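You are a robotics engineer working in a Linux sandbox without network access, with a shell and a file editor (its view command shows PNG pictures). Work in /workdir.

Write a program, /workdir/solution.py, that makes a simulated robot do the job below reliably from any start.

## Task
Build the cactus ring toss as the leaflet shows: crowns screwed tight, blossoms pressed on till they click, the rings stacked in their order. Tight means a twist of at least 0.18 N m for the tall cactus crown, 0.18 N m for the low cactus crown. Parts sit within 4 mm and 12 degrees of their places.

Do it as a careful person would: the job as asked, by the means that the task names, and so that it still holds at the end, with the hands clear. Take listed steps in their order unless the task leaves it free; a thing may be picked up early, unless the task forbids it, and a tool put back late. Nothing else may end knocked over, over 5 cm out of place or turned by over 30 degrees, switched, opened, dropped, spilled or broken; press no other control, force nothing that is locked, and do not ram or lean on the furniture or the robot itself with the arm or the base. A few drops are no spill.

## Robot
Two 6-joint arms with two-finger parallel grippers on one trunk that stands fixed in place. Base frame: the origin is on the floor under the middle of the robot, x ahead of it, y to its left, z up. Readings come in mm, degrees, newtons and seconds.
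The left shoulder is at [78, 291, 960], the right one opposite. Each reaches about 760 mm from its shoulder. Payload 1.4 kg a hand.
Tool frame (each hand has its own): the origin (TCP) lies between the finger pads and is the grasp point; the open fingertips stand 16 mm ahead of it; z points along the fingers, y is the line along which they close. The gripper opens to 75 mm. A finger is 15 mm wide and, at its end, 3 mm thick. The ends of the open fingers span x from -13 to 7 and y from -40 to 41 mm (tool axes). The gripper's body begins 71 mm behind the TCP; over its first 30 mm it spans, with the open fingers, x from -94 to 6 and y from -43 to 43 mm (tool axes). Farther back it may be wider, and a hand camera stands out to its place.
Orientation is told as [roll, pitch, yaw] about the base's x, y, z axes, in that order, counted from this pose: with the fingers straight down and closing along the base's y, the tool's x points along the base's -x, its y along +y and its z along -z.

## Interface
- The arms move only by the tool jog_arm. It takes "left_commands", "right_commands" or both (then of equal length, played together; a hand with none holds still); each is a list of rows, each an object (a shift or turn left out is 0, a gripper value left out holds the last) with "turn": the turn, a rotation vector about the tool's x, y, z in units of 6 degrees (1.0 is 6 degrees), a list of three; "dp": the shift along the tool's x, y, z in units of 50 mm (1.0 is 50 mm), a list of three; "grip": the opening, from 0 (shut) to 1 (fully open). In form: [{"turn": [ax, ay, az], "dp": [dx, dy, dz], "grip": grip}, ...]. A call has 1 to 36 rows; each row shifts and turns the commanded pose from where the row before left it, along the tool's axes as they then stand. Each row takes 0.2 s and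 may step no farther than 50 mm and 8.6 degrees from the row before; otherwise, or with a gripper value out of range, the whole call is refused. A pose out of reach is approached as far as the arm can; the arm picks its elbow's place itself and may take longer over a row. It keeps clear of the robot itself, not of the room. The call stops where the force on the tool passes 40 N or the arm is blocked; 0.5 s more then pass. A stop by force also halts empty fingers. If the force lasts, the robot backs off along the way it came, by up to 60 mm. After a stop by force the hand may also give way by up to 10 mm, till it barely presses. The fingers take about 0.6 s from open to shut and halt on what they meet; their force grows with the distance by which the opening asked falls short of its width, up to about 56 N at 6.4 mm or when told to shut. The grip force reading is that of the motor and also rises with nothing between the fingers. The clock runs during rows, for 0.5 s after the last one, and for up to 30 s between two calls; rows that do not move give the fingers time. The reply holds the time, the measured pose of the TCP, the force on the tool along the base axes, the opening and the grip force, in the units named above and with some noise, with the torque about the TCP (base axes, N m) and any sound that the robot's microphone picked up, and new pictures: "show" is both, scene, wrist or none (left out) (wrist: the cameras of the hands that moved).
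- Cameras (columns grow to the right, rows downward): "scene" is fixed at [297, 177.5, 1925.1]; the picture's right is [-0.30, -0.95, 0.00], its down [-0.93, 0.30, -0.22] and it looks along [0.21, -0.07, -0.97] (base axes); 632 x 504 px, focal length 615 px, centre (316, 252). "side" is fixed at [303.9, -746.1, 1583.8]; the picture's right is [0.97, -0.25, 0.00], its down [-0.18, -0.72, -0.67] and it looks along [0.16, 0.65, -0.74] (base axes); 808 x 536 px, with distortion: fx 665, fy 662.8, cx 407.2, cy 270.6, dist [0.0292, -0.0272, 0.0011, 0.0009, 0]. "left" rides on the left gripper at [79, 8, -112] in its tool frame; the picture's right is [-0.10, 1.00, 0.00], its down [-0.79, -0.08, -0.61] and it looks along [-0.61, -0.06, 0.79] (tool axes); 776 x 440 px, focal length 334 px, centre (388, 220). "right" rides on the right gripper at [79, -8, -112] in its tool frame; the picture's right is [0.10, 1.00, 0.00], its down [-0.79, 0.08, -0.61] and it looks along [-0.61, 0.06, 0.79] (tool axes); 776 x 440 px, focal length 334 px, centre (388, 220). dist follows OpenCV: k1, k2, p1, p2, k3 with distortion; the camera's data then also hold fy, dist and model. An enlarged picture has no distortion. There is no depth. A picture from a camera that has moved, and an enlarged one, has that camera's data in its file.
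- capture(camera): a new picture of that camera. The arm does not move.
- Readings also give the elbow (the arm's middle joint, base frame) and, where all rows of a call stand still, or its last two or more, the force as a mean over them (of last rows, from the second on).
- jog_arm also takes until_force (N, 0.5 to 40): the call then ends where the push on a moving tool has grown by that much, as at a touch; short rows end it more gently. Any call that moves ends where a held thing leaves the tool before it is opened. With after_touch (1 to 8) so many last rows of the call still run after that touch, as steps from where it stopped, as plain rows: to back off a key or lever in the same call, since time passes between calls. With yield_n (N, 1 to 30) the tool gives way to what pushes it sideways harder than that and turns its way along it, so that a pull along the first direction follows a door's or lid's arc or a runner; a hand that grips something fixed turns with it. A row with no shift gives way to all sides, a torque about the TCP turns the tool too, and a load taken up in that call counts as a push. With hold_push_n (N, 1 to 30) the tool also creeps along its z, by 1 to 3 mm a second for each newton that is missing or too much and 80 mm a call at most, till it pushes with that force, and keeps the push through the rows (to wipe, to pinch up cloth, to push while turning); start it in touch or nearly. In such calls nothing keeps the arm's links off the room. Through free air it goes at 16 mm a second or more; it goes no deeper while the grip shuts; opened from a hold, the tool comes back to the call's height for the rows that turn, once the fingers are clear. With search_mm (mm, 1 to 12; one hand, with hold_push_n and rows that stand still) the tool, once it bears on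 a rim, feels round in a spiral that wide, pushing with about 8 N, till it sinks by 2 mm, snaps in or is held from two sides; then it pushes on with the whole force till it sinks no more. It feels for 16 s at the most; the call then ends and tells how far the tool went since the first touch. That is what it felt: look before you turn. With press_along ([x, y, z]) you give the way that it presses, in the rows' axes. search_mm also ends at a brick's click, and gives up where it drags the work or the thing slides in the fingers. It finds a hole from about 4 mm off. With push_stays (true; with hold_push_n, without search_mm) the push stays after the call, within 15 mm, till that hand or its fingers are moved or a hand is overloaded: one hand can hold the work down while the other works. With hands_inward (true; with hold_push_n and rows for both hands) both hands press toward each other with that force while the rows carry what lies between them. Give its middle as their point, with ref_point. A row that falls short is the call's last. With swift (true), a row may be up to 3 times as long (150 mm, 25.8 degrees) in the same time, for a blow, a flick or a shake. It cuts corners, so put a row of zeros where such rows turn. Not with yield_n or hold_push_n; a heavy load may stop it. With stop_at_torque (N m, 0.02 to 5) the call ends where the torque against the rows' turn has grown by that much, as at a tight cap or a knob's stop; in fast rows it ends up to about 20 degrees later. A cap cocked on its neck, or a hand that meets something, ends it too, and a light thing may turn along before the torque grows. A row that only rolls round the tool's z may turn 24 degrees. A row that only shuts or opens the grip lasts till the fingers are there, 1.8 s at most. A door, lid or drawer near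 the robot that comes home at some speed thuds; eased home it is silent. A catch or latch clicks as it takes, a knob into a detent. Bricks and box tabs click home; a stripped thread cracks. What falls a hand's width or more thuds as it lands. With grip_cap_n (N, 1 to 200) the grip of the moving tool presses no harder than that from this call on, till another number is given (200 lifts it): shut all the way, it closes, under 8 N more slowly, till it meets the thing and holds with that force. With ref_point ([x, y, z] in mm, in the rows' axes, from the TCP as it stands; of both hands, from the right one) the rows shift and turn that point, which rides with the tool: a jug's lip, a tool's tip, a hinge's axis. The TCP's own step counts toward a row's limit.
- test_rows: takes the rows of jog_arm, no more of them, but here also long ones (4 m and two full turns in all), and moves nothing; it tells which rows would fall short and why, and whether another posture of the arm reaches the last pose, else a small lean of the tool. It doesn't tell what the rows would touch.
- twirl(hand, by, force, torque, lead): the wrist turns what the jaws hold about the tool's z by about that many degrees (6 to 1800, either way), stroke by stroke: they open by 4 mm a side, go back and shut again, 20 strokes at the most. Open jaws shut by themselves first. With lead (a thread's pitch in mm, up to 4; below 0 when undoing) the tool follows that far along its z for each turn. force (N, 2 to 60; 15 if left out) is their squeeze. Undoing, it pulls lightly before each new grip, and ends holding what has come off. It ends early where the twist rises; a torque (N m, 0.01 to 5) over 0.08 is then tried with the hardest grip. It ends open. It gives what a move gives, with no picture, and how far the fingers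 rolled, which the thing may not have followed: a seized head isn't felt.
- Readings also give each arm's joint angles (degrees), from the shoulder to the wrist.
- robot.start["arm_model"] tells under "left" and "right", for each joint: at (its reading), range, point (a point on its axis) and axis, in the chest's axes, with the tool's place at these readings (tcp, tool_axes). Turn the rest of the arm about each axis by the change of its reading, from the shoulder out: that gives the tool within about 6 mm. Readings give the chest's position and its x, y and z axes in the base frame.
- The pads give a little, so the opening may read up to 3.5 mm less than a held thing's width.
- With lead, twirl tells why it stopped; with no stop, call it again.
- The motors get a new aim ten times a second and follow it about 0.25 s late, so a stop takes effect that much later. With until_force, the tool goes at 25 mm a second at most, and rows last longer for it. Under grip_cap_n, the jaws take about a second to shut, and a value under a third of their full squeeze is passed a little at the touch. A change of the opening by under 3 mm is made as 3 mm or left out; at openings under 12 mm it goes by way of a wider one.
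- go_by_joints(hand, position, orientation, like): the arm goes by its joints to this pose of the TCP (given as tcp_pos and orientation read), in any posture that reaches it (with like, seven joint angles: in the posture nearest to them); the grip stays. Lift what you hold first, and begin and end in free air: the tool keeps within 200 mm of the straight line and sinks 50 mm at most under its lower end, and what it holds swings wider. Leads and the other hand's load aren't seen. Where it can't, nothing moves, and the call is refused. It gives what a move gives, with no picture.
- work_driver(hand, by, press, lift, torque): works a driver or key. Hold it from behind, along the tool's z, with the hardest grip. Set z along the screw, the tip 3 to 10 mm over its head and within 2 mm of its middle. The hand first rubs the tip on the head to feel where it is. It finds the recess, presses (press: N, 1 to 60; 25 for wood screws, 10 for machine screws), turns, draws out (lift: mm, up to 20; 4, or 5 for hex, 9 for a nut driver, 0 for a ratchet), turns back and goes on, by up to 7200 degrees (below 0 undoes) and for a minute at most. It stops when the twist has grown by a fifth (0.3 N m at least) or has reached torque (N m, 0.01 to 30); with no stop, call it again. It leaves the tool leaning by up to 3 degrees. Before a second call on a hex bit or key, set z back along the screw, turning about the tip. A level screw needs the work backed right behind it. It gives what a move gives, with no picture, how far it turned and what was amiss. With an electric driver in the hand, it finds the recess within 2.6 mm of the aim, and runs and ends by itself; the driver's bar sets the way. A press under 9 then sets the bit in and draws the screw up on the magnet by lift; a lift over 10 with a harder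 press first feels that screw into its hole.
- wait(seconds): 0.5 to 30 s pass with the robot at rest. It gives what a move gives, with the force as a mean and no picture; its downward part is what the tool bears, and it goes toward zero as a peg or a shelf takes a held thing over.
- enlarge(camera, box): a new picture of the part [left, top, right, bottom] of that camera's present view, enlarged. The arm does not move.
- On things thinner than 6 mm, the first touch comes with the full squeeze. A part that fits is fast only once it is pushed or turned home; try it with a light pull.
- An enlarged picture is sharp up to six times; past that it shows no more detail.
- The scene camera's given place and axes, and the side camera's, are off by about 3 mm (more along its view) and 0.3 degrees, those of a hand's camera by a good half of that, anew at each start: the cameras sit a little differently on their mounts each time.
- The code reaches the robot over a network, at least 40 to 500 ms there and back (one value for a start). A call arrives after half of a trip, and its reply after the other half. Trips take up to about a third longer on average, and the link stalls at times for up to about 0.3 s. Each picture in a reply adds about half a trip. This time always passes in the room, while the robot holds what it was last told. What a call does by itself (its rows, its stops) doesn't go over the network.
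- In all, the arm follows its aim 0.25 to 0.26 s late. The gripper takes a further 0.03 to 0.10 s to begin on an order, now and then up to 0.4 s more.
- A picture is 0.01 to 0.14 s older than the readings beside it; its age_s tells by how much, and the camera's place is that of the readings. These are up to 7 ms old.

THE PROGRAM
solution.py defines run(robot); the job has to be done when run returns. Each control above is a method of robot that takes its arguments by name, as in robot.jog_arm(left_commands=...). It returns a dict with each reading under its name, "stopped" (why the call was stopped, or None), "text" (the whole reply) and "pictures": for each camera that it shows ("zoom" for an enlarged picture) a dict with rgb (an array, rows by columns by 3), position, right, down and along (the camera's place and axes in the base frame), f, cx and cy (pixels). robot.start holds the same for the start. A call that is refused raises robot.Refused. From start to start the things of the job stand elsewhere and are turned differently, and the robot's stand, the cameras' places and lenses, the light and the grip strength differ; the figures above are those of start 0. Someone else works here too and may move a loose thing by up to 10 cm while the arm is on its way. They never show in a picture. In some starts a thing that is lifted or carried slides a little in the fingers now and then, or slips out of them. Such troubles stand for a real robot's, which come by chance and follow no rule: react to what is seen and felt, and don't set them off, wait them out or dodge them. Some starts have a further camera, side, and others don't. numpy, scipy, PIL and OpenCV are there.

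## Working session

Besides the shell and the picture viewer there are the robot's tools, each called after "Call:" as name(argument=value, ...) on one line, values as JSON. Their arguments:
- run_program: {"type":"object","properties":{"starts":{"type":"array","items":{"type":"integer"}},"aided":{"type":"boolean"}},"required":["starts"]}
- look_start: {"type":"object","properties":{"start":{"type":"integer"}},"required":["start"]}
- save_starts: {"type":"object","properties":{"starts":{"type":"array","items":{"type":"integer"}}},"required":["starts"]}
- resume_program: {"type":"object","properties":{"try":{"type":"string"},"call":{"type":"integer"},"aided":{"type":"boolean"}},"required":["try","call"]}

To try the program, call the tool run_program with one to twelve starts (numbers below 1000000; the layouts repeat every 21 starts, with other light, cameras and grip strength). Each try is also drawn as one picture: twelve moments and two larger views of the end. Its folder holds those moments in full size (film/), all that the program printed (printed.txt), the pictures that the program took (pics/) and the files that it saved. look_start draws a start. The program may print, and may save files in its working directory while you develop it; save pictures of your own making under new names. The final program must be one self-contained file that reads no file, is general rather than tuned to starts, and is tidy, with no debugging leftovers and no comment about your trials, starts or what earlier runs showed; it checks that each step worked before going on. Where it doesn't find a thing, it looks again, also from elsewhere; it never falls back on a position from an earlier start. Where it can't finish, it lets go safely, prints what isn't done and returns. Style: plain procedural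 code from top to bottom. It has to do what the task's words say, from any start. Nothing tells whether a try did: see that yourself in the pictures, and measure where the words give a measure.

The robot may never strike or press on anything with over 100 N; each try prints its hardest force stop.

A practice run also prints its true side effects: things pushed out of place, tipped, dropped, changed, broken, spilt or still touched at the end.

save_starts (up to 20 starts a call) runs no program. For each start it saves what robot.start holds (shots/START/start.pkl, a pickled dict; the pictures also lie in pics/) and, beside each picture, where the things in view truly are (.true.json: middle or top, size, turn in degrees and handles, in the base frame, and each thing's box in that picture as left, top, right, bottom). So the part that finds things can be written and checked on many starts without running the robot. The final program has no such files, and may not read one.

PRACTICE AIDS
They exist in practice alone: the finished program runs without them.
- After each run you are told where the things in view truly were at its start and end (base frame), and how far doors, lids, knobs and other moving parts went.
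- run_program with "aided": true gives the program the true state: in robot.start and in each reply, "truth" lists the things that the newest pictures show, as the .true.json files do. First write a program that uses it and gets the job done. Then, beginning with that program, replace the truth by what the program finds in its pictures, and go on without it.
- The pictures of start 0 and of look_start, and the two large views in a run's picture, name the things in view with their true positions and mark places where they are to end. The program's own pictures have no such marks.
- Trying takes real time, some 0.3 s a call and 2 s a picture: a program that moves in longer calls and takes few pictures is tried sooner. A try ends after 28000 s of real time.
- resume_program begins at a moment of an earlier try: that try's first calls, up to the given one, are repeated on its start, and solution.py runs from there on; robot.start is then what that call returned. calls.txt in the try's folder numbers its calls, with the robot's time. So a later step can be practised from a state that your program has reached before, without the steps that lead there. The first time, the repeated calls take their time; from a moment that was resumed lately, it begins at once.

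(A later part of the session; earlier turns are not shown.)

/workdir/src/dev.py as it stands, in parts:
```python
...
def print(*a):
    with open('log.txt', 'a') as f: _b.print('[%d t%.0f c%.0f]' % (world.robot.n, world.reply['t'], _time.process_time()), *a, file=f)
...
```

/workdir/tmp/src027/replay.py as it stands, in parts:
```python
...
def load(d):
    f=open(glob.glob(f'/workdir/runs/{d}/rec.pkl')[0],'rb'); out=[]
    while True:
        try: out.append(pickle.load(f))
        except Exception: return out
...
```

View /workdir/runs/030_start99/pics/005_scene.png

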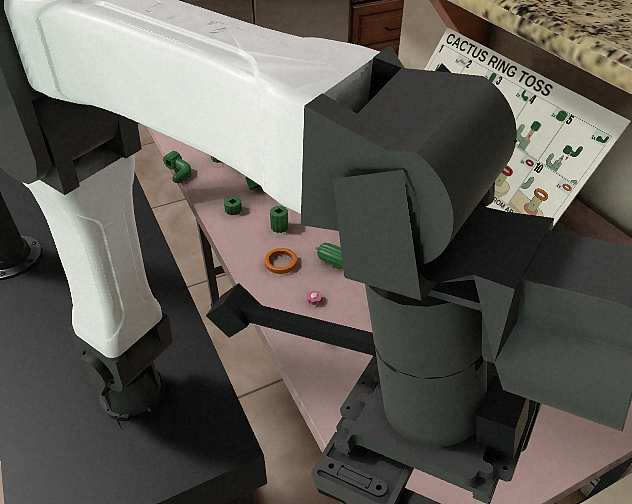

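View /workdir/runs/030_start99/pics/000_scene.png

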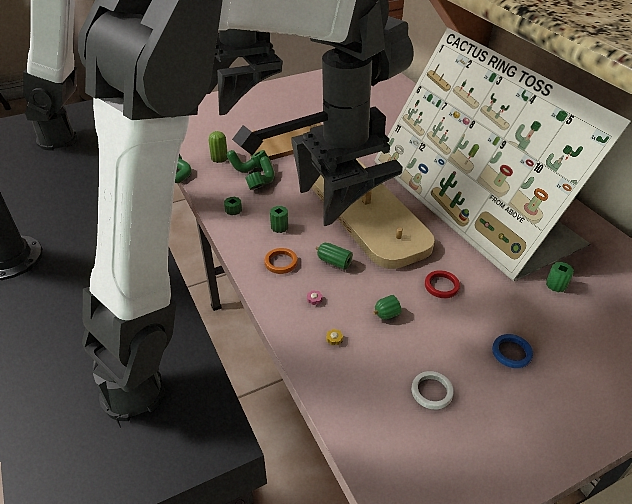

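```bash
cd /workdir; cat > tmp/cams.py <<'E'
import json,glob,os,re
seen={}
for f in glob.glob('runs/*/pics/000_scene.json')+glob.glob('shots/*/pics/*scene.json'):
    m=re.search(r'start(\d+)',f) or re.search(r'shots/(\d+)',f)
    if not m: continue
    d=json.load(open(f))
    seen[int(m.group(1))]=(d,os.path.exists(f.replace('scene','side')))
for s in sorted(seen):
    d,side=seen[s]
    print(s,s%21,[round(v) for v in d['position']],[round(v,2) for v in d['along']],round(d['f']),d.get('cx'),side)
E
python tmp/cams.py; cat runs/030_start99/pics/000_side.json; ls shots | tr '\n' ' '
```

```text
0 0 [297, 178, 1925] [0.21, -0.07, -0.97] 615 316.0 True
1 1 [184, -177, 1828] [0.21, 0.2, -0.95] 570 316.0 True
2 2 [636, -167, 1823] [-0.11, 0.1, -0.99] 536 316.0 True
3 3 [727, -20, 1858] [-0.22, -0.02, -0.98] 692 316.0 True
4 4 [298, -227, 1860] [0.17, 0.26, -0.95] 655 316.0 True
5 5 [270, -191, 1811] [0.24, 0.08, -0.97] 636 316.0 True
6 6 [591, -121, 1872] [-0.11, 0.16, -0.98] 563 316.0 True
7 7 [181, -246, 1807] [0.2, 0.27, -0.94] 590 316.0 True
8 8 [526, -56, 1864] [0.06, -0.03, -1.0] 468 316.0 True
9 9 [32, -70, 1836] [0.38, 0.04, -0.92] 658 316.0 True
10 10 [671, 10, 1839] [-0.29, 0.03, -0.96] 587 316.0 True
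11 11 [156, -63, 1895] [0.14, 0.18, -0.97] 580 316.0 True
12 12 [468, -16, 1911] [-0.05, 0.07, -1.0] 542 316.0 True
13 13 [32, -288, 2183] [0.3, 0.21, -0.93] 692 316.0 True
14 14 [74, -298, 1752] [0.3, 0.16, -0.94] 607 316.0 True
15 15 [132, -436, 2050] [0.2, 0.29, -0.94] 692 316.0 True
16 16 [244, -171, 1838] [0.1, 0.26, -0.96] 541 316.0 True
17 17 [122, 236, 1842] [0.26, -0.34, -0.91] 592 316.0 True
18 18 [696, -47, 2168] [-0.22, 0.06, -0.97] 692 316.0 True
19 19 [620, -122, 1843] [-0.16, 0.02, -0.99] 548 316.0 True
21 0 [509, 151, 1941] [0.09, -0.05, -0.99] 542 316.0 True
22 1 [229, -36, 1858] [0.15, 0.02, -0.99] 590 316.0 True
23 2 [718, -275, 1784] [-0.2, 0.17, -0.96] 588 316.0 True
25 4 [382, 55, 1872] [0.05, -0.1, -0.99] 513 316.0 True
26 5 [770, 36, 1801] [-0.26, -0.13, -0.96] 641 316.0 True
28 7 [201, -197, 1825] [0.19, 0.23, -0.95] 586 316.0 True
29 8 [819, 61, 1790] [-0.25, -0.17, -0.95] 556 316.0 True
33 12 [110, 214, 1855] [0.25, -0.13, -0.96] 557 316.0 True
35 14 [118, -295, 1766] [0.26, 0.16, -0.95] 597 316.0 True
36 15 [24, 273, 2048] [0.3, -0.22, -0.93] 692 316.0 True
42 0 [599, -315, 1879] [-0.04, 0.22, -0.97] 524 316.0 True
43 1 [77, -164, 1798] [0.3, 0.17, -0.94] 584 316.0 True
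46 4 [194, -201, 1814] [0.27, 0.16, -0.95] 507 316.0 True
47 5 [573, 47, 1882] [-0.1, -0.16, -0.98] 435 316.0 True
48 6 [469, -58, 1894] [-0.03, 0.13, -0.99] 435 316.0 True
50 8 [149, 108, 1840] [0.23, -0.17, -0.96] 485 316.0 True
54 12 [34, -33, 2215] [0.23, 0.02, -0.97] 692 316.0 True
56 14 [151, -313, 1771] [0.24, 0.19, -0.95] 598 316.0 True
57 15 [584, -149, 1780] [-0.16, 0.12, -0.98] 465 316.0 True
63 0 [680, 30, 1931] [-0.18, 0.02, -0.98] 621 316.0 True
64 1 [163, 40, 1844] [0.2, 0.02, -0.98] 610 316.0 True
67 4 [335, -171, 1854] [0.15, 0.22, -0.96] 631 316.0 True
68 5 [524, -204, 1879] [-0.04, 0.08, -1.0] 496 316.0 True
69 6 [576, 429, 1828] [-0.12, -0.35, -0.93] 464 316.0 True
71 8 [359, 129, 1826] [0.16, -0.21, -0.97] 582 316.0 True
72 9 [54, -62, 1846] [0.36, 0.04, -0.93] 655 316.0 True
74 11 [339, 57, 1935] [0.03, -0.02, -1.0] 591 316.0 True
76 13 [62, -338, 2180] [0.26, 0.25, -0.93] 692 316.0 True
79 16 [304, 392, 1840] [0.11, -0.29, -0.95] 524 316.0 True
81 18 [703, -148, 1791] [-0.24, 0.09, -0.97] 540 316.0 True
82 19 [521, 14, 1855] [-0.02, -0.1, -0.99] 481 316.0 True
83 20 [603, 170, 1829] [-0.1, -0.16, -0.98] 492 316.0 True
84 0 [290, 68, 1935] [0.18, -0.08, -0.98] 500 316.0 True
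86 2 [742, 161, 1774] [-0.26, -0.2, -0.95] 473 316.0 True
87 3 [661, 307, 1819] [-0.12, -0.25, -0.96] 476 316.0 True
90 6 [431, 1, 1899] [-0.02, 0.07, -1.0] 427 316.0 True
91 7 [178, -102, 1838] [0.22, 0.14, -0.96] 629 316.0 True
94 10 [656, -21, 2206] [-0.15, 0.05, -0.99] 692 316.0 True
96 12 [173, -107, 1881] [0.19, 0.05, -0.98] 511 316.0 True
97 13 [215, -230, 1875] [0.2, 0.22, -0.95] 561 316.0 True
98 14 [88, -450, 2093] [0.22, 0.24, -0.94] 692 316.0 True
99 15 [85, -706, 1394] [0.33, 0.66, -0.67] 558 316.0 True
101 17 [210, -282, 1879] [0.22, 0.18, -0.96] 598 316.0 True
{"position": [758.3, 641.0, 1394.5], "right": [-0.8401, 0.5425, 0.0], "down": [0.3389, 0.5248, -0.7809], "along": [-0.4236, -0.656, -0.6247], "f": 719.7, "cx": 407.2, "cy": 270.6, "fy": 717.3, "dist": [0.0292, -0.0272, 0.0011, 0.0009, 0], "model": "radial", "age_s": 0.106}0 1 10 11 12 13 14 15 16 17 18 19 2 3 4 5 6 7 8 9 
```

```bash
cd /workdir; cat src/p3_arms.py
```

```text
# ---------------------------------------------------------------- the arms

LOWEST = np.array([-140, -88, 19, -88, -88, -118])
HIGHEST = np.array([140, 118, 175, 88, 88, 118])
BACKLASH = np.array([0.165, 0, 0, 0, 0.07, 0.05])  # degrees by which a joint trails its motor
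LAG = BACKLASH + [0.2, 0.8, 0.45, 0.45, 0.4, 0.25]  # and, with the motor's friction, its command
SAG = np.array([0, 0.05, 0.1, 0, 0, 0])
STIFFNESS = np.array([1.4, 1.4, 1.4, 0.26, 0.175, 0.175])  # N m per degree
UPPER_ARM, FOREARM, CRANK, WRIST, HAND = 264.0, 252.24, 13.76, 74.0, np.array([44, 0, 166.3])
FULL_OPENING = 75.0


def links(q):
    """Upper arm, forearm, wrist and tool, seen from the shoulder, at the joint angles q."""
    upper = turn(Z, q[..., 0]) @ shift([20, 0, 0]) @ turn(Y, q[..., 1])
    fore = upper @ shift([0, 0, UPPER_ARM]) @ turn(Y, q[..., 2] - CRANK)
    wrist = fore @ shift([0, 0, FOREARM]) @ turn(Y, q[..., 3] + CRANK)
    return upper, fore, wrist, wrist @ shift([0, 0, WRIST]) @ turn(X, q[..., 4]) @ turn(Z, q[..., 5]) @ shift(HAND)


def angles(T, least_bend=0):
    """Joint angles for a tool pose seen from the shoulder; one out of reach gets the least bend of the elbow."""
    centre = T[..., :3, 3] - T[..., :3, :3] @ HAND
    swing = bearing(centre)
    M = turn(Z, -swing)[..., :3, :3] @ T[..., :3, :3]
    pitch = np.arctan2(M[..., 0, 2], M[..., 2, 2]) % (2 * np.pi)
    out = norm(centre[..., :2], axis=-1) - 20 - WRIST * np.sin(pitch)
    up = centre[..., 2] - WRIST * np.cos(pitch)
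    bend = np.arccos(np.clip((out ** 2 + up ** 2 - UPPER_ARM ** 2 - FOREARM ** 2) / (2 * UPPER_ARM * FOREARM), -1, 1))
    bend = np.maximum(bend, np.radians(least_bend))
    lean = np.arctan2(out, up) - np.arctan2(FOREARM * np.sin(bend), UPPER_ARM + FOREARM * np.cos(bend))
    rest = [lean, bend, pitch - lean - bend, -np.arcsin(np.clip(M[..., 1, 2], -1, 1)),
            np.arctan2(M[..., 1, 0], M[..., 1, 1])]
    return np.stack([swing, *np.degrees(rest)], axis=-1) + [0, 0, CRANK, -CRANK, 0, 0]


def flex(q):
    """Degrees by which the arm's own weight bends its joints."""
    upper, fore, pitch = np.moveaxis(np.radians(np.cumsum(q[..., 1:4], -1) - [0, CRANK, 0]), -1, 0)
    aside = np.radians(q[..., 4])
    hand = np.sin(pitch) * (1 + np.cos(aside)) / 2
    elbow = 0.15 * np.sin(fore) + 0.06 * hand
    return np.stack([0 * hand, elbow + 0.28 * np.sin(upper), elbow, 0.7 * hand, 0.8 * np.sin(aside) * np.cos(pitch),
                     0 * hand], -1)


def frames(arm, q):
    return [arm.drift @ arm.base @ link for link in links(q + arm.offsets + flex(q))]


def tool_at(arm, q):
    return frames(arm, q)[3]


def joints_for(arm, T):
    q = angles(inverse(arm.drift @ arm.base) @ T, LOWEST[2] + 1 + arm.offsets[2] - CRANK) - arm.offsets
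    return q - flex(q)


def leeway(q):
    """Degrees left to the nearest joint limit. The last few of the elbow's add no reach to speak of."""
    return np.minimum(q - LOWEST - [0, 0, 6, 0, 0, 0], HIGHEST - q).min(-1)


def read_pose(reply, name):
    T = shift(reply[name + '_tcp_pos'])
    T[:3, :3] = Rotation.from_euler('xyz', reply[name + '_orientation'], degrees=True).as_matrix()
    return T @ DOWN


def new_arm(name, side):
    start = world.robot.start
    shoulder = shift([60, 300 * side, 960])
    q = angles(inverse(shoulder) @ read_pose(start, name))
    mount = inverse(read_pose(start, name)) @ camera_pose(start['pictures'][name])
    return Record(name=name, side=side, shoulder=shoulder, base=shoulder, drift=np.eye(4), offsets=np.zeros(6),
                  given_mount=mount, mount=mount, q=q, goal=q, command=q, opening=start[name + '_opening'],
                  held=None, grasp=None, gape=FULL_OPENING, escape=None, calibrated=False)


def other(arm):
    return world.arms[arm is world.arms[0]]


# ---------------------------------------------------------------- keeping clear

# Balls that fill the hand: x, y, z, radius. A finger's y counts from its inner face.
FINGER = np.array([[-3, 1.5, 13, 1.5], [5, 1.5, 13, 1.5], [4, 3, 3, 3.5], [-4, 3, 3, 3.5], [-12, 3, 3, 3.5],
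                   [2, 5, -11, 5.5], [-10, 5, -11, 5.5], [-23, 4, -11, 4.5], [0, 7.5, -27, 8], [-18, 7.5, -27, 8],
                   [-36, 6, -27, 6.5], [-4, 11, -45, 11], [-26, 11, -45, 11], [-50, 9, -44, 9], [-70, 8, -52, 8],
                   [-86, 11, -58, 11], [-5, 20, -60, 11], [-32, 20, -60, 11], [-60, 20, -60, 11], [-86, 24, -58, 9]])
PALM = np.array([[x, y, -73, 13] for x in (-6, -44, -82) for y in (-31, 0, 31)]
                + [[-44, 0, z, 31] for z in (-100, -135, -170)]
                + [[x, 4, -119, 7] for x in (0, 20, 40, 60)] + [[82, 8, -117, 17]])
LIMBS = (np.array([[0, 0, 90, 45], [0, 0, 170, 45], [0, 0, 264, 58]]),
         np.array([[0, 0, 70, 50], [0, 0, 135, 45], [0, 0, 195, 40], [0, 0, 252, 40]]),
         np.array([[0, 0, 35, 38], [-48, 0, 74, 34], [-75, 0, 74, 34]]))


def hand_balls(tools, opening, side):
    """Centres (one set for each tool pose) and radii of balls that fill a hand."""
    finger = FINGER[:, :3] + np.outer(np.broadcast_to(opening, len(tools)) / 2, [0, 1, 0])[:, None]
    groups = finger, finger * [1, -1, 1], PALM[:, :3] * [1, side, 1]
    return np.concatenate([placed(tools, g) for g in groups], axis=1), np.r_[FINGER[:, 3], FINGER[:, 3], PALM[:, 3]]


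def balls(arm, q, opening, load=True):
    """Centres (one set for each row of q) and radii of balls that fill the arm and what it holds."""
    chain = frames(arm, q)
    groups = [(placed(frame, limb[:, :3]), limb[:, 3]) for frame, limb in zip(chain, LIMBS)]
    groups.append(hand_balls(chain[3], opening, arm.side))
    if arm.held and load:
        groups.append((placed(chain[3] @ arm.grasp, arm.held.kind.sparse), np.full(40, 2)))
    return np.concatenate([g[0] for g in groups], axis=1), np.concatenate([g[1] for g in groups])


def headroom(points, radii):
    """For each set of balls, the room over the table. The fingertips may come very near to it."""
    return ((points[..., 2] - world.table - radii) * np.where(radii < 4, 4, 1)).min(-1)


def box_distance(x, y, z, half):
    return corner(corner(np.abs(x) - half[0], np.abs(y) - half[1]), np.abs(z) - half[2])


def room(points, radii, things, enough=30.0):
    """For each set of balls, the least distance to these things, as far as it is less than enough."""
    flat, sizes = points.reshape(-1, 3), np.tile(radii, len(points))
    x, y, z = flat.T.copy()
    least = np.full(len(flat), enough)
    for thing in things:
        middle, half = middle_of(thing), np.abs(thing.T[:3, :3]) @ thing.kind.half + enough
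        near = np.flatnonzero(np.abs(y - middle[1]) - sizes < half[1])
        near = near[np.maximum(np.abs(x[near] - middle[0]) - half[0], z[near] - middle[2] - half[2]) < sizes[near]]
        if len(near):
            distance = thing.kind.solid(*local(thing.T, flat[near]).T.copy()) - sizes[near]
            least[near] = np.minimum(least[near], distance)
    return least.reshape(len(points), -1).min(1)


def clearance(arm, q, opening, things=None, load=True, partner=None, enough=30.0):
    """For each row of q, the distance to the nearest obstacle. partner: postures of the other arm to avoid."""
    points, radii = balls(arm, q, opening, load)
    beam = local(arm.base @ shift([-2, -300 * arm.side, -92]), points[:, 4:])
    beam = box_distance(*np.moveaxis(beam, -1, 0), [123, 420, 26]) - radii[4:] - 6
    # Behind the board the room may overhang the table, so nothing high goes there.
    back = world.back[0] - 0.09 * np.abs(points[..., 1] - world.back[1])
    overhang = corner(back + 3 - points[..., 0], world.table + 348 - points[..., 2]) - radii
    if partner is not None and arm.calibrated:
        overhang *= 3  # it is reckoned with room to spare, so a way past it needs no further margin
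    least = np.minimum(np.minimum(overhang.min(1), beam.min(1)), headroom(points, radii))
    things = [t for t in (world.things if things is None else things) if t is not arm.held]
    least = np.minimum(least, room(points, radii, things + world.fences, enough))
    if partner is not None:
        theirs, sizes = balls(other(arm), partner, other(arm).opening)
        for centre, size in zip(theirs[:, sizes > 8].reshape(-1, 3), np.tile(sizes[sizes > 8], len(theirs))):
            least = np.minimum(least, (norm(points - centre, axis=-1) - radii).min(1) - size - 25)
    return least


# ---------------------------------------------------------------- moving

def follow_motors(arm, pose):
    """Where the joints have been drawn to, now that the motors stand as for this pose of the tool."""
    motors = angles(inverse(arm.shoulder) @ pose)
    arm.q = np.clip(arm.q, motors - BACKLASH, motors + BACKLASH)


def take_readings(reply):
    world.reply = reply
    for arm in world.arms:
        follow_motors(arm, read_pose(reply, arm.name))
        arm.opening = reply[arm.name + '_opening']


def rows_to(arm, commands):
    """The rows that take the arm's command through these joint angles."""
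    rows = []
    for command in commands:
        step = gap(links(command)[3], links(arm.command)[3])
        pieces = int(max(norm(step[:3]) / 46, norm(step[3:]) / 7.8)) + 1
        poses = links(np.linspace(arm.command, command, pieces + 1))[3]
        for move in inverse(poses[:-1]) @ poses[1:]:
            rows.append({'dp': (move[:3, 3] / 50).tolist(),
                         'turn': (Rotation.from_matrix(move[:3, :3]).as_rotvec(degrees=True) / 6).tolist()})
        arm.command = command
    return rows


def rows_along(arm, path, extra=0):
    """Rows for a path of joint angles, each joint led by as much as its friction holds it back."""
    path = np.vstack([arm.goal, path])
    lead = LAG * np.tanh(np.diff(path, axis=0) / 0.02) - SAG
    for arm.goal in path:
        arm.q = np.clip(arm.q, arm.goal - 0.7, arm.goal + 0.7)
    return rows_to(arm, np.clip(path[1:] + lead + extra, LOWEST + 0.5, HIGHEST - 0.5))


def start_afresh(arm):
    """The robot has made the arm's measured pose its command."""
    arm.goal = arm.command = angles(inverse(arm.shoulder) @ read_pose(world.reply, arm.name))


def play(arm, rows, **options):
    for first in range(0, len(rows), 36):
        take_readings(world.robot.jog_arm(**{arm.name + '_commands': rows[first:first + 36]}, **options))
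        if world.reply['stopped']:
            for each in world.arms:
                start_afresh(each)
            raise Trouble(world.reply['stopped'])


def eased(count):
    share = np.arange(1, count + 1) / count
    return share - 0.7 * np.sin(2 * np.pi * share) / (2 * np.pi)


def joints_along(arm, poses, slack=4):
    """Joint angles for tool poses that are in reach, or short of it by no more than the slack."""
    path = np.clip(joints_for(arm, poses), LOWEST + 0.6, HIGHEST - 0.6)
    if max(norm(gap(A, B) * [1, 1, 1, 1.5, 1.5, 1.5]) for A, B in zip(tool_at(arm, path), poses)) > slack:
        raise Trouble('a pose is out of reach')
    return path


def straight(arm, T, speed, slack=4):
    """Joint angles along the straight way from the arm's goal to T, at about that many mm a second."""
    start = tool_at(arm, arm.goal)
    step = gap(T, start)
    count = int(max(norm(step[:3]), 4 * norm(step[3:])) / (0.2 * speed)) + 1
    return joints_along(arm, np.array([nudged(start, step * share) for share in eased(count)]), slack)


def glide(arm, T, speed, slack=4):
    play(arm, rows_along(arm, straight(arm, T, speed, slack)))


def settle(arm, tolerance=1.2):
    """In free air, work off what the joints still lack of their goal."""
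    for _ in range(3):
        step = gap(tool_at(arm, arm.goal), tool_at(arm, arm.q))
        if norm(step[:3] * [1, 1, 0.7]) < tolerance:
            break
        lack = arm.goal - arm.q
        way = np.sign(lack) * (np.abs(lack) > [0.06, 0.12, 0.12, 0.2, 0.2, 0.4])
        lead = np.maximum(way * (arm.command - arm.goal + 0.8 * lack), way * (0.75 * way * LAG - SAG))
        play(arm, rows_to(arm, [np.where(way, arm.goal + way * np.minimum(lead, LAG + 1.5), arm.command)]))


def set_fingers(arm, opening, **options):
    play(arm, [{'grip': min(opening / FULL_OPENING, 1.0)}], **options)


def route(arm, goal):
    """Joint angles, from the arm's present goal on, between which the way to this goal is free, or None.

    The way keeps well above and away from things if it can, and comes closer only where it has to.
    """
    ends = np.array([arm.goal, goal])
    tools = tool_at(arm, ends)
    partner = other(arm).q[None]
    at_ends = clearance(arm, ends, arm.opening, partner=partner)
    offsets = [(50, 0, 0), (110, 0, 0), (190, 0, 0), (20, 45, 0), (35, 70, 0), (110, 80, 0), (35, 150, 0), (110, 170, 0),
               (0, 50, 0), (5, 130, 0), (-15, 80, 0), (0, -70, 0), (50, -50, 0), (40, 20, 70), (40, 20, -70)]
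    vias = [shift(heading(swing + 90) * aside - heading(swing) * back + [0, 0, up]) @ T
            for swing, T in zip(ends[:, 0], tools) for up, back, aside in offsets]
    vias += [tool(arm.shoulder[:3, 3] + heading(a) * out + [0, 0, up], a, tilt)
             for a in (*ends[:, 0], ends[:, 0].mean(), -15 * arm.side)
             for out, up, tilt in ((280, 50, 20), (380, 40, 35), (350, -90, 20), (480, -80, 45))]
    vias = joints_for(arm, np.array(vias))
    vias = vias[leeway(vias) > 2]
    nodes = np.vstack([ends, vias[clearance(arm, vias, arm.opening, partner=partner) > 3]])

    def length(a, b):
        return norm((nodes[a] - nodes[b]) * [9, 8, 6, 4, 3, 2])

    def risk(a, b):
        path = np.linspace(nodes[a], nodes[b], int(length(a, b) / 12) + 3)
        away = tool_at(arm, path)[:, None, :3, 3] - tools[:, :3, 3]
        free = clearance(arm, path, arm.opening, partner=partner)
        for care, cost in ((1, 0), (0.5, 500), (0.15, 2000))[:3 if arm.calibrated else 1]:
            high = (away[..., 2] > 0.6 * care * norm(away[..., :2], axis=-1) - 12).any(1)
            high |= away[:, 0, 2] + tools[0, 2, 3] > world.table + 110
            margin = (np.minimum(at_ends, 3 + 5 * care) - 2 + 0.1 * care * norm(away, axis=-1)).min(1)
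            if high.all() and (free > np.minimum(margin, 14 if arm.calibrated else 28)).all():
                return cost
        return np.inf

    queue, done = [(0.0, 0.0, [0], True)], set()
    while queue and queue[0][0] < np.inf:
        guess, cost, way, checked = heapq.heappop(queue)
        if way[-1] in done:
            continue
        if not checked:
            extra = risk(*way[-2:])
            heapq.heappush(queue, (guess + extra, cost + extra, way, True))
        elif way[-1] == 1:
            return nodes[way]
        else:
            done.add(way[-1])
            for i in set(range(len(nodes))) - done:
                so_far = cost + length(way[-1], i) + 60
                heapq.heappush(queue, (so_far + length(i, 1), so_far, way + [i], False))
    return None


def travel(arm, goal):
    """Go to these joint angles by a free way."""
    def miss():
        return norm(gap(tool_at(arm, arm.goal), tool_at(arm, arm.q))[:3])

    if np.abs(goal - arm.goal).max() < 0.05:
        return
    way, path = route(arm, np.clip(goal, LOWEST + 0.6, HIGHEST - 0.6)), []
    if way is None:
        raise Trouble('no free way for the %s arm' % arm.name)
    for a, b in zip(way, way[1:]):
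        steps = np.array([gap(B, A) for poses in [links(np.linspace(a, b, 9))[3]] for A, B in zip(poses, poses[1:])])
        count = max(norm(steps[:, :3], axis=1).max() / 3.5, norm(steps[:, 3:], axis=1).max() / 0.7, np.abs(b - a).max() / 5.5)
        path.append(a + np.outer(eased(int(count) + 2), b - a))
    play(arm, rows_along(arm, np.vstack(path)))
    if miss() > 15:
        # Rows may have fallen short, so the command is set anew: where it should be if that is near.
        if miss() > 70:
            start_afresh(arm)
        T = arm.shoulder @ links(arm.command)[3] @ DOWN
        take_readings(world.robot.go_by_joints(
            hand=arm.name, position=T[:3, 3].tolist(), like=world.reply[arm.name + '_joint angles'],
            orientation=Rotation.from_matrix(T[:3, :3]).as_euler('xyz', degrees=True).tolist()))
        if miss() > 30 or np.abs(goal - arm.goal).max() > 2:
            raise Trouble('the %s arm did not get where it was sent' % arm.name)


def park(arm):
    travel(arm, angles(inverse(arm.shoulder) @ tool([215, 550 * arm.side, 1030], 55 * arm.side, 10)))
```

View /workdir/runs/030_start99/pics/000_side.png

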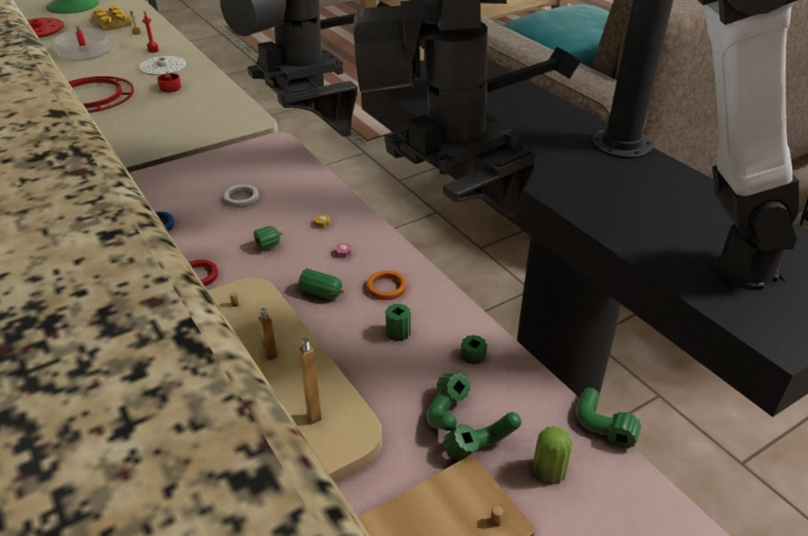

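Call:
save_starts(starts=[200,201,202,203,204,205,206,207,208,209,210,211,212,213,214,215,216,217,218,219])

```text
shots/200: start.pkl, pics/000_scene.true.json, pics/000_right.true.json, pics/000_left.true.json, pics/000_side.true.json
shots/201: start.pkl, pics/000_scene.true.json, pics/000_right.true.json, pics/000_left.true.json, pics/000_side.true.json
shots/202: start.pkl, pics/000_scene.true.json, pics/000_right.true.json, pics/000_left.true.json, pics/000_side.true.json
shots/203: start.pkl, pics/000_scene.true.json, pics/000_right.true.json, pics/000_left.true.json, pics/000_side.true.json
shots/204: start.pkl, pics/000_scene.true.json, pics/000_right.true.json, pics/000_left.true.json, pics/000_side.true.json
shots/205: start.pkl, pics/000_scene.true.json, pics/000_right.true.json, pics/000_left.true.json, pics/000_side.true.json
shots/206: start.pkl, pics/000_scene.true.json, pics/000_right.true.json, pics/000_left.true.json, pics/000_side.true.json
shots/207: start.pkl, pics/000_scene.true.json, pics/000_right.true.json, pics/000_left.true.json, pics/000_side.true.json
shots/208: start.pkl, pics/000_scene.true.json, pics/000_right.true.json, pics/000_left.true.json, pics/000_side.true.json
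shots/209: start.pkl, pics/000_scene.true.json, pics/000_right.true.json, pics/000_left.true.json, pics/000_side.true.json
shots/210: start.pkl, pics/000_scene.true.json, pics/000_right.true.json, pics/000_left.true.json, pics/000_side.true.json
shots/211: start.pkl, pics/000_scene.true.json, pics/000_right.true.json, pics/000_left.true.json, pics/000_side.true.json
shots/212: start.pkl, pics/000_scene.true.json, pics/000_right.true.json, pics/000_left.true.json, pics/000_side.true.json
shots/213: start.pkl, pics/000_scene.true.json, pics/000_right.true.json, pics/000_left.true.json, pics/000_side.true.json
shots/214: start.pkl, pics/000_scene.true.json, pics/000_right.true.json, pics/000_left.true.json, pics/000_side.true.json
shots/215: start.pkl, pics/000_scene.true.json, pics/000_right.true.json, pics/000_left.true.json, pics/000_side.true.json
shots/216: start.pkl, pics/000_scene.true.json, pics/000_right.true.json, pics/000_left.true.json, pics/000_side.true.json
shots/217: start.pkl, pics/000_scene.true.json, pics/000_right.true.json, pics/000_left.true.json, pics/000_side.true.json
shots/218: start.pkl, pics/000_scene.true.json, pics/000_right.true.json, pics/000_left.true.json, pics/000_side.true.json
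shots/219: start.pkl, pics/000_scene.true.json, pics/000_right.true.json, pics/000_left.true.json, pics/000_side.true.json
```

```bash
cd /workdir; cat src/p6_work.py
```

```text
# ---------------------------------------------------------------- taking and leaving

PATIENCE = 11  # mishaps in one step
FAR = 660  # a post farther than this from both shoulders is hard to work on
SQUEEZE = {'trunk': 18, 'arm': 40, 'crown': 20, 'blossom': 35, 'barrel': 20, 'ring': 12}  # N


def read_hole(views, trunk):
    """Turn a standing trunk on the map so that it matches the square hole seen in its top."""
    x, y = np.meshgrid(np.arange(-13, 13.1, 0.5), np.arange(-13, 13.1, 0.5), indexing='ij')
    top = placed(trunk.T, np.stack([x, y, 0 * x + trunk.kind.height], -1))
    total = 0j
    for view in views:
        if np.mean(seen_labels(view, top) == GREEN) > 0.85 and unit(view.eye.T[:3, 3] - top[0, 0])[2] > 0.45:
            shade = cv2.GaussianBlur(sample(view.rgb[..., 1].astype(np.float32), pixels(view, top)), (0, 0), 1.5)
            edges = (np.gradient(shade, axis=0) + 1j * np.gradient(shade, axis=1))[span(x, y) < 10.5]
            total += np.sum(edges ** 4 / (np.abs(edges) ** 2 + 1e-6))
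    step = np.degrees(np.angle(total)) / 4
    trunk.T, trunk.expected = trunk.T @ turn(Z, step), trunk.expected @ turn(Z, step)
    return step


def approach(way, opening, above):
    """Bring the hand before a part and look at it from close by. Gives the pose in which the tool is to meet it."""
    arm, part = way.arm, way.part
    arm.gape = opening
    set_fingers(arm, opening)
    travel(arm, joints_for(arm, backed(part.T @ way.grip)))
    view = hand_view(arm)
    fit(above + [view], with_landmarks(assembly() if part.carrier else [part]), focus=middle_of(part))
    if agreement([view], part)[0] < 0.5:
        if not part.carrier:
            look_for(arm, part)
        raise Trouble('the %s is not where it was' % part.kind.name)
    trust_eye(arm, view)
    arm.escape = tool_at(arm, arm.goal)
    return part.T @ way.grip


def close_on(way, above):
    """Grip a part as planned. Gives the tool's pose."""
    arm, T = way.arm, approach(way, gape(way.width), above)
    glide(arm, backed(T, 0.45), 40)
    glide(arm, T, 20)
    settle(arm)
    set_fingers(arm, 0, grip_cap_n=SQUEEZE[family(way.part.kind)])
    if not -6 < arm.opening - way.width < 4:
        way.part.usual = 1.0
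        raise Trouble('the fingers did not close on the %s' % way.part.kind.name)
    return T


def take(way, above):
    """Grip a part and lift it."""
    arm, T = way.arm, close_on(way, above)
    arm.held, arm.grasp, arm.width = way.part, inverse(way.grip), way.width
    arm.taken, arm.escape = way.part.T.copy(), raised(T, way.rise)
    glide(arm, arm.escape, 40)
    arm.escape = None


def drag(way, above):
    """Draw a part over the table with the shut fingertips, and see where it has got to."""
    arm, T = way.arm, approach(way, 0.0, above)
    glide(arm, raised(T, 25), 40)
    glide(arm, raised(T, 9), 15)
    path = straight(arm, raised(T, gap(tool_at(arm, arm.goal), tool_at(arm, arm.q))[2]), 8)
    play(arm, rows_along(arm, path, np.outer(eased(len(path)), bear_down(arm, way.press))))
    legs = int(norm(way.move) / 25) + 1
    for _ in range(legs):
        T = shift(way.move / legs) @ T
        arm.escape = raised(T, 40)
        play(arm, rows_along(arm, straight(arm, T, 20), bear_down(arm, way.press)))
        if tool_at(arm, arm.q)[2, 3] < T[2, 3] - 9:  # the fingertips have slid off
            break
        way.part.T = shift(way.move / legs) @ way.part.T
    glide(arm, arm.escape, 30)
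    arm.escape = None
    look_for(arm, way.part)


def pull_board(way, above):
    """Draw the board nearer by a part that sits on it."""
    T = close_on(way, above)
    glide(way.arm, shift(way.move) @ T, 15)
    for thing in assembly():
        thing.T, thing.expected = way.motion @ thing.T, way.motion @ thing.expected
    let_go(way.arm)


def held_pose(arm):
    return tool_at(arm, arm.q) @ arm.grasp


def sight(arm, focus, watcher=None):
    """Measure how the held part lies in the fingers, and where it stands to the board."""
    part = arm.held
    views = [hand_view(arm)] + ([hand_view(watcher, focus)] if watcher else [])
    eye = views[0].eye
    part.carrier, part.seat, part.play = eye, inverse(arm.mount) @ arm.grasp, IN_HAND
    part.T = eye.T @ part.seat
    fit(views, with_landmarks([part] + assembly() * bool(watcher)), focus=focus)
    part.carrier = None
    trust_eye(arm, views[0])
    arm.grasp = arm.mount @ inverse(eye.T) @ part.T
    if agreement(views, part)[0] < (0.15 if part.kind.colour == WHITE else 0.3):  # the leaflet is white as well
        raise Trouble('the %s is not seen in the fingers as it should be' % part.kind.name)
    return views


def let_go(arm):
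    """Open the fingers and draw them back to where the camera sees what they held."""
    if arm.held:
        arm.held.T = held_pose(arm)
    arm.held, arm.escape = None, backed(tool_at(arm, arm.q))
    set_fingers(arm, arm.gape)
    glide(arm, arm.escape, 35)
    arm.escape = None


def set_down(arm, place):
    """Stand or lay the held part on the table in this pose."""
    part = arm.held
    travel(arm, joints_for(arm, raised(place, 45) @ inverse(arm.grasp)))
    try:
        sight(arm, held_pose(arm)[:3, 3])
    except Trouble:
        pass
    arm.escape, arm.gape = tool_at(arm, arm.goal), gape(arm.width)
    glide(arm, raised(place, 8) @ inverse(arm.grasp), 35)
    glide(arm, raised(place, -1.5) @ inverse(arm.grasp), 12)
    let_go(arm)
    part.T, part.expected, part.play = place.copy(), place.copy(), RESTING


def set_aside(arm):
    """Put the held part down wherever that is easiest: as it can rest if may be, or else as it was taken."""
    part = arm.held
    spots = free_spots(part.kind)
    as_taken = shift(-arm.taken[:3, 3]) @ arm.taken
    as_taken = raised(as_taken, -placed(as_taken, part.kind.skin)[:, 2].min())
    for drop, sets in ((0, stages(part.kind)), (0, [at_spots(part.kind, as_taken, spots)]), (5, stages(part.kind)),
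                       (8, [at_spots(part.kind, as_taken, spots)]), (22, [at_spots(part.kind, as_taken, spots)])):
        places = raised(np.concatenate(sets + [np.zeros((0, 4, 4))]), drop)
        tools = places @ inverse(arm.grasp)
        costs = strain(arm, tools) + 5 * tools[:, 2, 1] ** 2 + norm(tools[:, :3, 3] - held_pose(arm)[:3, 3], axis=1) / 300
        best = np.argsort(costs)[:min(80, np.sum(costs < np.inf))]
        if len(best):
            costs = costs[best] + crowding(arm, part, *passage(tools[best], np.full(len(best), arm.width), 45, False))
            if costs.min() < np.inf:
                return set_down(arm, places[best[costs.argmin()]])
    raise Trouble('no place to put the %s down' % part.kind.name)


def recover():
    """After a mishap, get both hands clear and empty."""
    for arm in world.arms:
        if arm.held and arm.opening < arm.width - 7:
            world.things.remove(arm.held)
            arm.held = None
        if not arm.held and arm.opening < arm.gape - 3:
            set_fingers(arm, arm.gape)
        if arm.escape is not None:
            escape, arm.escape = arm.escape, None
            glide(arm, escape, 30, slack=40)
    for arm in world.arms:
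        if arm.held:
            park(other(arm))
            set_aside(arm)


# ---------------------------------------------------------------- putting parts on

def post_watcher(arm, target, poses):
    """Bring the other hand's camera to see the target from the side, clear of the arm in all these poses."""
    own = bearing(target - (poses[0] @ arm.mount)[:3, 3])
    across = bearing(target - other(arm).base[:3, 3])
    for yaw in sorted((own + 75, own - 75), key=lambda a: abs(wrapped(a - across))):
        if aim_camera(other(arm), target, yaw, 68, 280, joints_for(arm, np.array(poses))):
            return other(arm)
    raise Trouble('no place to watch from')


def on_post(step, height, spin):
    """The pose of a part on the step's post at this height, going by whatever it has to pass over there."""
    T = world.board.T @ shift([step.post, 0, height]) @ turn(Z, spin)
    for thing in assembly()[1:]:
        top = placed(thing.T, np.array([[0, 0, thing.kind.height]]))[0]
        if family(thing.kind) in ('crown', 'barrel') and norm((top - T[:3, 3])[:2]) < 8:
            T[:2, 3] = top[:2]
    return T


def lower(arm, place, stride=4):
    """Lower the held part straight to this pose, a stride at a time. Tells whether nothing held it up."""
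    height = (tool_at(arm, arm.goal) @ arm.grasp)[2, 3] - place[2, 3]
    for left in np.linspace(height, 0, int(abs(height) / stride) + 2)[1:]:
        glide(arm, raised(place, left) @ inverse(arm.grasp), 2.5 * stride)
        if held_pose(arm)[2, 3] - place[2, 3] - left > (stride if left else 4):
            return False
    return True


def feel_round(arm, place, wiggle, laps=10):
    """Slide the held part round on a rim, ever wider and leaning on it lightly, till it sinks."""
    phase = np.linspace(0, 2, 25)[1:]
    for lap in range(0, laps, 2):
        size = 0.1 * (lap + phase)
        poses = shift(heading(360 * phase) * (0.8 + 4.2 * size[:, None])) @ place
        poses = poses @ turn(Z, wiggle * np.sqrt(size) * np.sin(3 * np.pi * phase))
        lean = np.outer(np.minimum(0.5 + 8 * size, 2), bear_down(arm, 1))
        play(arm, rows_along(arm, joints_along(arm, poses @ inverse(arm.grasp)), lean))
        if held_pose(arm)[2, 3] < place[2, 3] - 4:
            break
    glide(arm, raised(place, held_pose(arm)[2, 3] - place[2, 3]) @ inverse(arm.grasp), 10)


def bear_down(arm, force):
    """What must be added to the joints' commands for the tool to press down with that force."""
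    heights = tool_at(arm, arm.goal + np.vstack([np.eye(6), -np.eye(6)]) / 2)[:, 2, 3]
    return -force * np.degrees(heights[:6] - heights[6:]) / 1000 / STIFFNESS


def press_home(arm, T):
    """Press the part that the tool holds at T straight down, harder each time, till it is heard to snap on."""
    swell = np.r_[np.arange(1, 11), 10, 10, np.arange(9, -1, -1)] / 10
    for attempt, force in enumerate((18, 22, 22, 25, 25, 28, 28, 32)):
        if attempt and attempt % 2 == 0:  # let it right itself on the pin
            set_fingers(arm, arm.gape)
            glide(arm, raised(T, 5), 12)
            glide(arm, T, 8)
            settle(arm)
            set_fingers(arm, 0, grip_cap_n=SQUEEZE['blossom'])
        try:
            play(arm, rows_along(arm, [joints_for(arm, T)] * len(swell), np.outer(swell, bear_down(arm, force))))
        except Trouble:
            pass
        if any(sound in world.reply['text'] for sound in ('snap', 'click')):
            return True
    return False


def find_on_post(step, spin, views):
    """The step's part, fitted to these views on its post. Its rise tells how far it stands above its seat."""
    def tried(rise):
        thing = new_thing(step.kind, on_post(step, step.height + rise, spin), ON_POST)
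        fit(views, [thing], (3, 1.5, 0.8, 0.5), eyes=False)
        thing.score = agreement(views, thing)[0]
        thing.rise = local(world.board.T, thing.T[:3, 3])[2] - step.height
        return thing

    seat = on_post(step, step.height, spin)
    fit(views, with_landmarks(assembly()) + [new_thing(step.kind, seat, ON_POST)], focus=seat[:3, 3])
    found = tried(0)
    if found.score < 0.7:
        found = max([found] + [tried(rise) for rise in range(8, int(step.entry - step.height) + 8, 8)], key=merit)
    return found


def check_seat(arm, step, spin, loose):
    """See whether the part that was let go sits in its place, and enter it on the map as it is."""
    watcher = other(arm)
    middle = on_post(step, step.height + step.kind.middle[2], spin)[:3, 3]
    found = find_on_post(step, spin, [hand_view(arm), hand_view(watcher, middle)])
    if found.score < 0.6 or found.rise > 3.2:
        world.things.append(found)
        park(arm)
        aim_camera(watcher, middle, bearing(middle - watcher.base[:3, 3]), 62, 230, arm.q[None])
        views = [hand_view(watcher), hand_view(watcher, middle), scene_view(middle)]
        world.things.remove(found)
        found = find_on_post(step, spin, views)
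    if found.score < 0.45:
        raise Trouble('the %s did not stay on' % step.kind.name)
    world.things.append(found)
    if found.rise > 3.2 or loose:
        raise Trouble('the %s is not down in its place' % step.kind.name)
    found.carrier, found.play = world.board, MOUNTED
    found.seat = shift([step.post, 0, step.height]) @ turn(Z, spin)
    step.part = found


def put_on(arm, step, place):
    """Line the held part up over its post, lower it, let go and check its seat."""
    part, name = arm.held, family(step.kind)
    relative = inverse(world.board.T) @ place
    spin, release = bearing(relative[:3, 0]), relative[2, 3]
    square = name in ('trunk', 'arm')
    last_rim = step.entry - STUD * square

    def tool_for(height):
        return on_post(step, height, spin) @ inverse(arm.grasp)

    def measure():
        views = sight(arm, on_post(step, step.entry - 7 * square, spin)[:3, 3], watcher)
        if max(agreement(views, thing, 0.15 if thing.carrier else 0.002)[0] for thing in assembly()) < 0.45:
            raise Trouble('the board is not where it was')
        arm.escape = tool_for(step.entry + HOVER)
        return part.T[2, 3] - world.board.T[2, 3]

    mouth = on_post(step, step.entry, spin)[:3, 3]
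    travel(arm, joints_for(arm, tool_for(step.entry + HOVER)))
    watcher = post_watcher(arm, mouth, [tool_for(step.entry), tool_for(step.entry + HOVER), tool_for(release),
                                        backed(tool_for(release))])
    measure()
    glide(arm, tool_for(step.entry + 6), 15)
    foot = measure()
    for attempt in range(6):
        rim = step.entry if foot > step.entry - 4 else last_rim
        glide(arm, tool_for(rim + 2.5), 10)
        settle(arm, 0.8)
        if attempt % 3:
            feel_round(arm, on_post(step, rim - 0.5, spin), 9 * square)
        lower(arm, on_post(step, max(last_rim - 10, release - 1), spin))
        foot = measure()
        if foot < last_rim - (2 if name == 'blossom' else 3.5):
            break
    else:
        raise Trouble('the %s does not go on' % part.kind.name)
    arm.gape, loose = gape(arm.width, True), False
    if name == 'blossom':
        glide(arm, tool_for(foot), 10)
        arm.held, arm.escape = None, backed(tool_at(arm, arm.q))
        loose = not press_home(arm, tool_for(foot))
    elif foot > release + 4:
        for _ in range(3):
            if lower(arm, on_post(step, release, spin), 15):
                break
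            feel_round(arm, on_post(step, held_pose(arm)[2, 3] - world.board.T[2, 3], spin), 5, laps=2)
    let_go(arm)
    world.things.remove(part)
    check_seat(arm, step, spin, loose)


# ---------------------------------------------------------------- screwing

THREAD, TIGHT = 1080, 0.18  # degrees till a crown is down, and N m


def plan_strokes(crown):
    """The arm, and its first pose and sweep, for turning a crown clockwise in strokes as long as may be."""
    yaws, holds = np.arange(100, -101, -5), (22, 34) if crown.kind.height > 50 else (16,)
    best = None
    for arm in world.arms:
        for hold, tilt in zip(*combinations(holds, np.arange(36, 91, 6))):
            tools = tool(crown.T[:3, 3] + [0, 0, hold], yaws, tilt) @ shift([0.6, 0, -4])
            costs = strain(arm, tools)
            fine = np.flatnonzero(costs < 3)
            if len(fine) < 4:
                continue
            q = joints_for(arm, np.concatenate([tools[fine], backed(tools[fine])]))
            free = clearance(arm, q, 43.0, [t for t in world.things if t is not crown], enough=10.0)
            costs[fine[np.minimum(free, leeway(q) + 3).reshape(2, -1).min(0) < 6]] = np.inf
            for first, count in zip(*combinations(fine, np.arange(4, 20))):
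                run = costs[first:first + count]
                cost = 5 / (count - 1) * 4 + run.max() + tilt / 60
                if len(run) == count and run.max() < 3 and (best is None or cost < best.cost):
                    best = Record(cost=cost, arm=arm, grip=inverse(crown.T) @ tools[first], sweep=5.0 * (count - 1))
    return best


def stroke(arm, start, centre, sweep, pace, torque):
    """Grip, turn clockwise about the centre, let go and swing back. Gives the angle, and whether the torque ended it."""
    shares = eased(int(sweep / pace) + 2)
    poses = raised(swung(start, centre, -sweep * shares), -shares)
    set_fingers(arm, 0, grip_cap_n=40)
    if not 28 < arm.opening < 38:
        raise Trouble('the fingers did not close on the crown')
    try:
        play(arm, rows_along(arm, joints_along(arm, poses)), stop_at_torque=torque)
    except Trouble as trouble:
        if 'torque' not in str(trouble):
            raise
    resisted, angle = bool(world.reply['stopped']), gap(start, tool_at(arm, arm.q))[5]
    set_fingers(arm, arm.gape)
    poses = swung(start, centre, angle * (eased(int(abs(angle) / 7) + 2) - 1))
    play(arm, rows_along(arm, joints_along(arm, poses)))
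    return angle, resisted


def screw_tight(step, way):
    """Turn a crown that sits on its stud till it is down, then tighten it."""
    arm, grip, crown = way.arm, way.grip, step.part
    arm.gape = 43.0
    set_fingers(arm, arm.gape)
    start = crown.T @ grip
    travel(arm, joints_for(arm, backed(start)))
    ends = [swung(start, crown.T[:3, 3], -way.sweep * share) for share in (0.5, 0, 1)]
    watcher = post_watcher(arm, middle_of(crown), ends + [backed(start)])
    yaw = bearing(crown.T[:3, 0])

    def aim():
        views = [hand_view(arm), hand_view(watcher, middle_of(crown))]
        crown.play = np.array([0.5, 0.5, 3, 0.7, 0.7, 2])
        fit(views, with_landmarks(assembly()), focus=middle_of(crown))
        if agreement(views, crown)[0] < 0.4:
            raise Trouble('the %s is not where it was' % crown.kind.name)
        trust_eye(arm, views[0])
        centre = placed(crown.T, np.array([[0, 0, 20.0]]))[0] - [0, 0, 20]
        T = shift(centre) @ turn(Z, yaw) @ grip
        arm.escape = backed(T)
        glide(arm, T, 25)
        return T, centre

    # The joints' friction can feign a rise in torque, so a stop near the thread's end is put to the proof: a short
    # stroke has to meet a far higher torque or take the board along, which needs about twice what is asked.
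    start, centre = aim()
    strokes, stops, proof, tight = 0, 0, False, False
    while not tight and step.turned < 2 * THREAD:
        left, before = THREAD - 60 - step.turned, bearing(world.board.T[:3, 0])
        sweep, torque = (8, TIGHT + 0.27) if proof else (min(way.sweep, max(left, 25)), TIGHT + 0.06)
        angle, resisted = stroke(arm, start, centre, sweep, 6 if left > 25 else 3, torque)
        strokes, stops, step.turned = strokes + 1, stops + (resisted and left < 25), step.turned + max(angle, 8)
        if resisted or left < 25 or strokes % 5 == 0:
            start, centre = aim()
        along = wrapped(before - bearing(world.board.T[:3, 0]))
        tight = along > (1.5 if left < 25 else 5) or proof and resisted or stops > 10
        proof = resisted and left < 25
    let_go(arm)
    sunk = step.height - local(world.board.T, crown.T[:3, 3])[2]
    if not tight:
        crown.carrier, step.part, step.turned = None, None, 0
        raise Trouble('the %s has not taken the thread' % crown.kind.name)
    if sunk < LEAD / 3:
        raise Trouble('the %s turns hard before it is down' % crown.kind.name)
    crown.seat[2, 3] -= LEAD
    crown.play, step.done = MOUNTED, True


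# ---------------------------------------------------------------- the job

def candidates(what, above):
    """The loose parts of this kind; where the scene camera shows none, the hands look for them."""
    if not any(t.kind is what for t in loose_parts()):
        views = above + [view for arm in world.arms for view in look_about(arm)]
        review(views, [t for t in loose_parts() if t.kind.colour == what.colour and t.score < 0.85], 0.85)
        discover(views, [what.colour])
    parts = [t for t in loose_parts() if t.kind is what]
    if not parts:
        raise Trouble('no %s is to be seen' % what.name)
    return parts


def make_way(parts, above):
    """No grasp takes any of these parts to its seat. Bring the board or else one of the parts into better reach."""
    stuck = [part for part in parts if not can_be_moved(part)]
    way = plan_pull() if not parts or stuck != parts else None
    if way:
        return pull_board(way, above)
    for part in sorted(stuck, key=lambda t: norm(middle_of(t) - [400, 0, world.table])):
        way = plan_drag(part)
        if way:
            return drag(way, above)
    raise Trouble('out of reach')


def advance(step):
    """Make the next move of a step, from a fresh look at the table."""
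    above = survey()
    posts = placed(world.board.T, np.outer([TALL_POST, MID_POST, PEG], [1, 0, 0]))
    reach = np.min([norm((posts - arm.base[:3, 3])[:, :2], axis=1) for arm in world.arms], axis=0)
    way = plan_pull() if reach.max() > FAR and len(assembly()) > 2 else None
    if way:
        return pull_board(way, above)
    if step.part:
        way = plan_strokes(step.part)
        return screw_tight(step, way) if way else make_way([], above)
    parts = candidates(step.kind, above)
    for part in parts:
        look_closer(above, middle_of(part))
        if family(part.kind) == 'trunk' and part.T[2, 2] > 0.95:
            fit(above, with_landmarks([part]), (2, 1, 0.5), eyes=False)
            read_hole(above, part)
    way = plan(step, parts)
    if way is None:
        return make_way(parts, above)
    take(way, above)
    if way.final:
        put_on(way.arm, step, way.to)
        step.done = family(step.kind) != 'crown'
    else:
        set_down(way.arm, way.to)


def carry_out(step):
    """Work at a step till it is done; after a mishap, clear up and go on from how things then stand."""
    world.mishaps, upset = 0, False
    for _ in range(60):
        try:
            if upset:
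                recover()
            upset = False
            advance(step)
        except (Trouble, world.robot.Refused) as trouble:
            print('%s: %s' % (step.kind.name, trouble))
            world.mishaps, upset = world.mishaps + 1, True
        if step.done or world.mishaps > PATIENCE:
            return


def clear_hands():
    """Leave both hands empty and out of the way."""
    for _ in range(3):
        try:
            recover()
            for arm in world.arms:
                park(arm)
            return
        except (Trouble, world.robot.Refused) as trouble:
            print(trouble)
    world.robot.jog_arm(left_commands=[{'grip': 1.0}], right_commands=[{'grip': 1.0}])


def run(robot):
    set_up(robot)
    steps = leaflet_steps()
    try:
        get_bearings()
        for step in steps:
            carry_out(step)
            if not step.done:
                break
    except (Trouble, robot.Refused) as trouble:
        print(trouble)
    clear_hands()
    missing = [step.kind.name for step in steps if not step.done]
    print('Not put on: ' + ', '.join(missing) if missing else 'The ring toss is built.')
```

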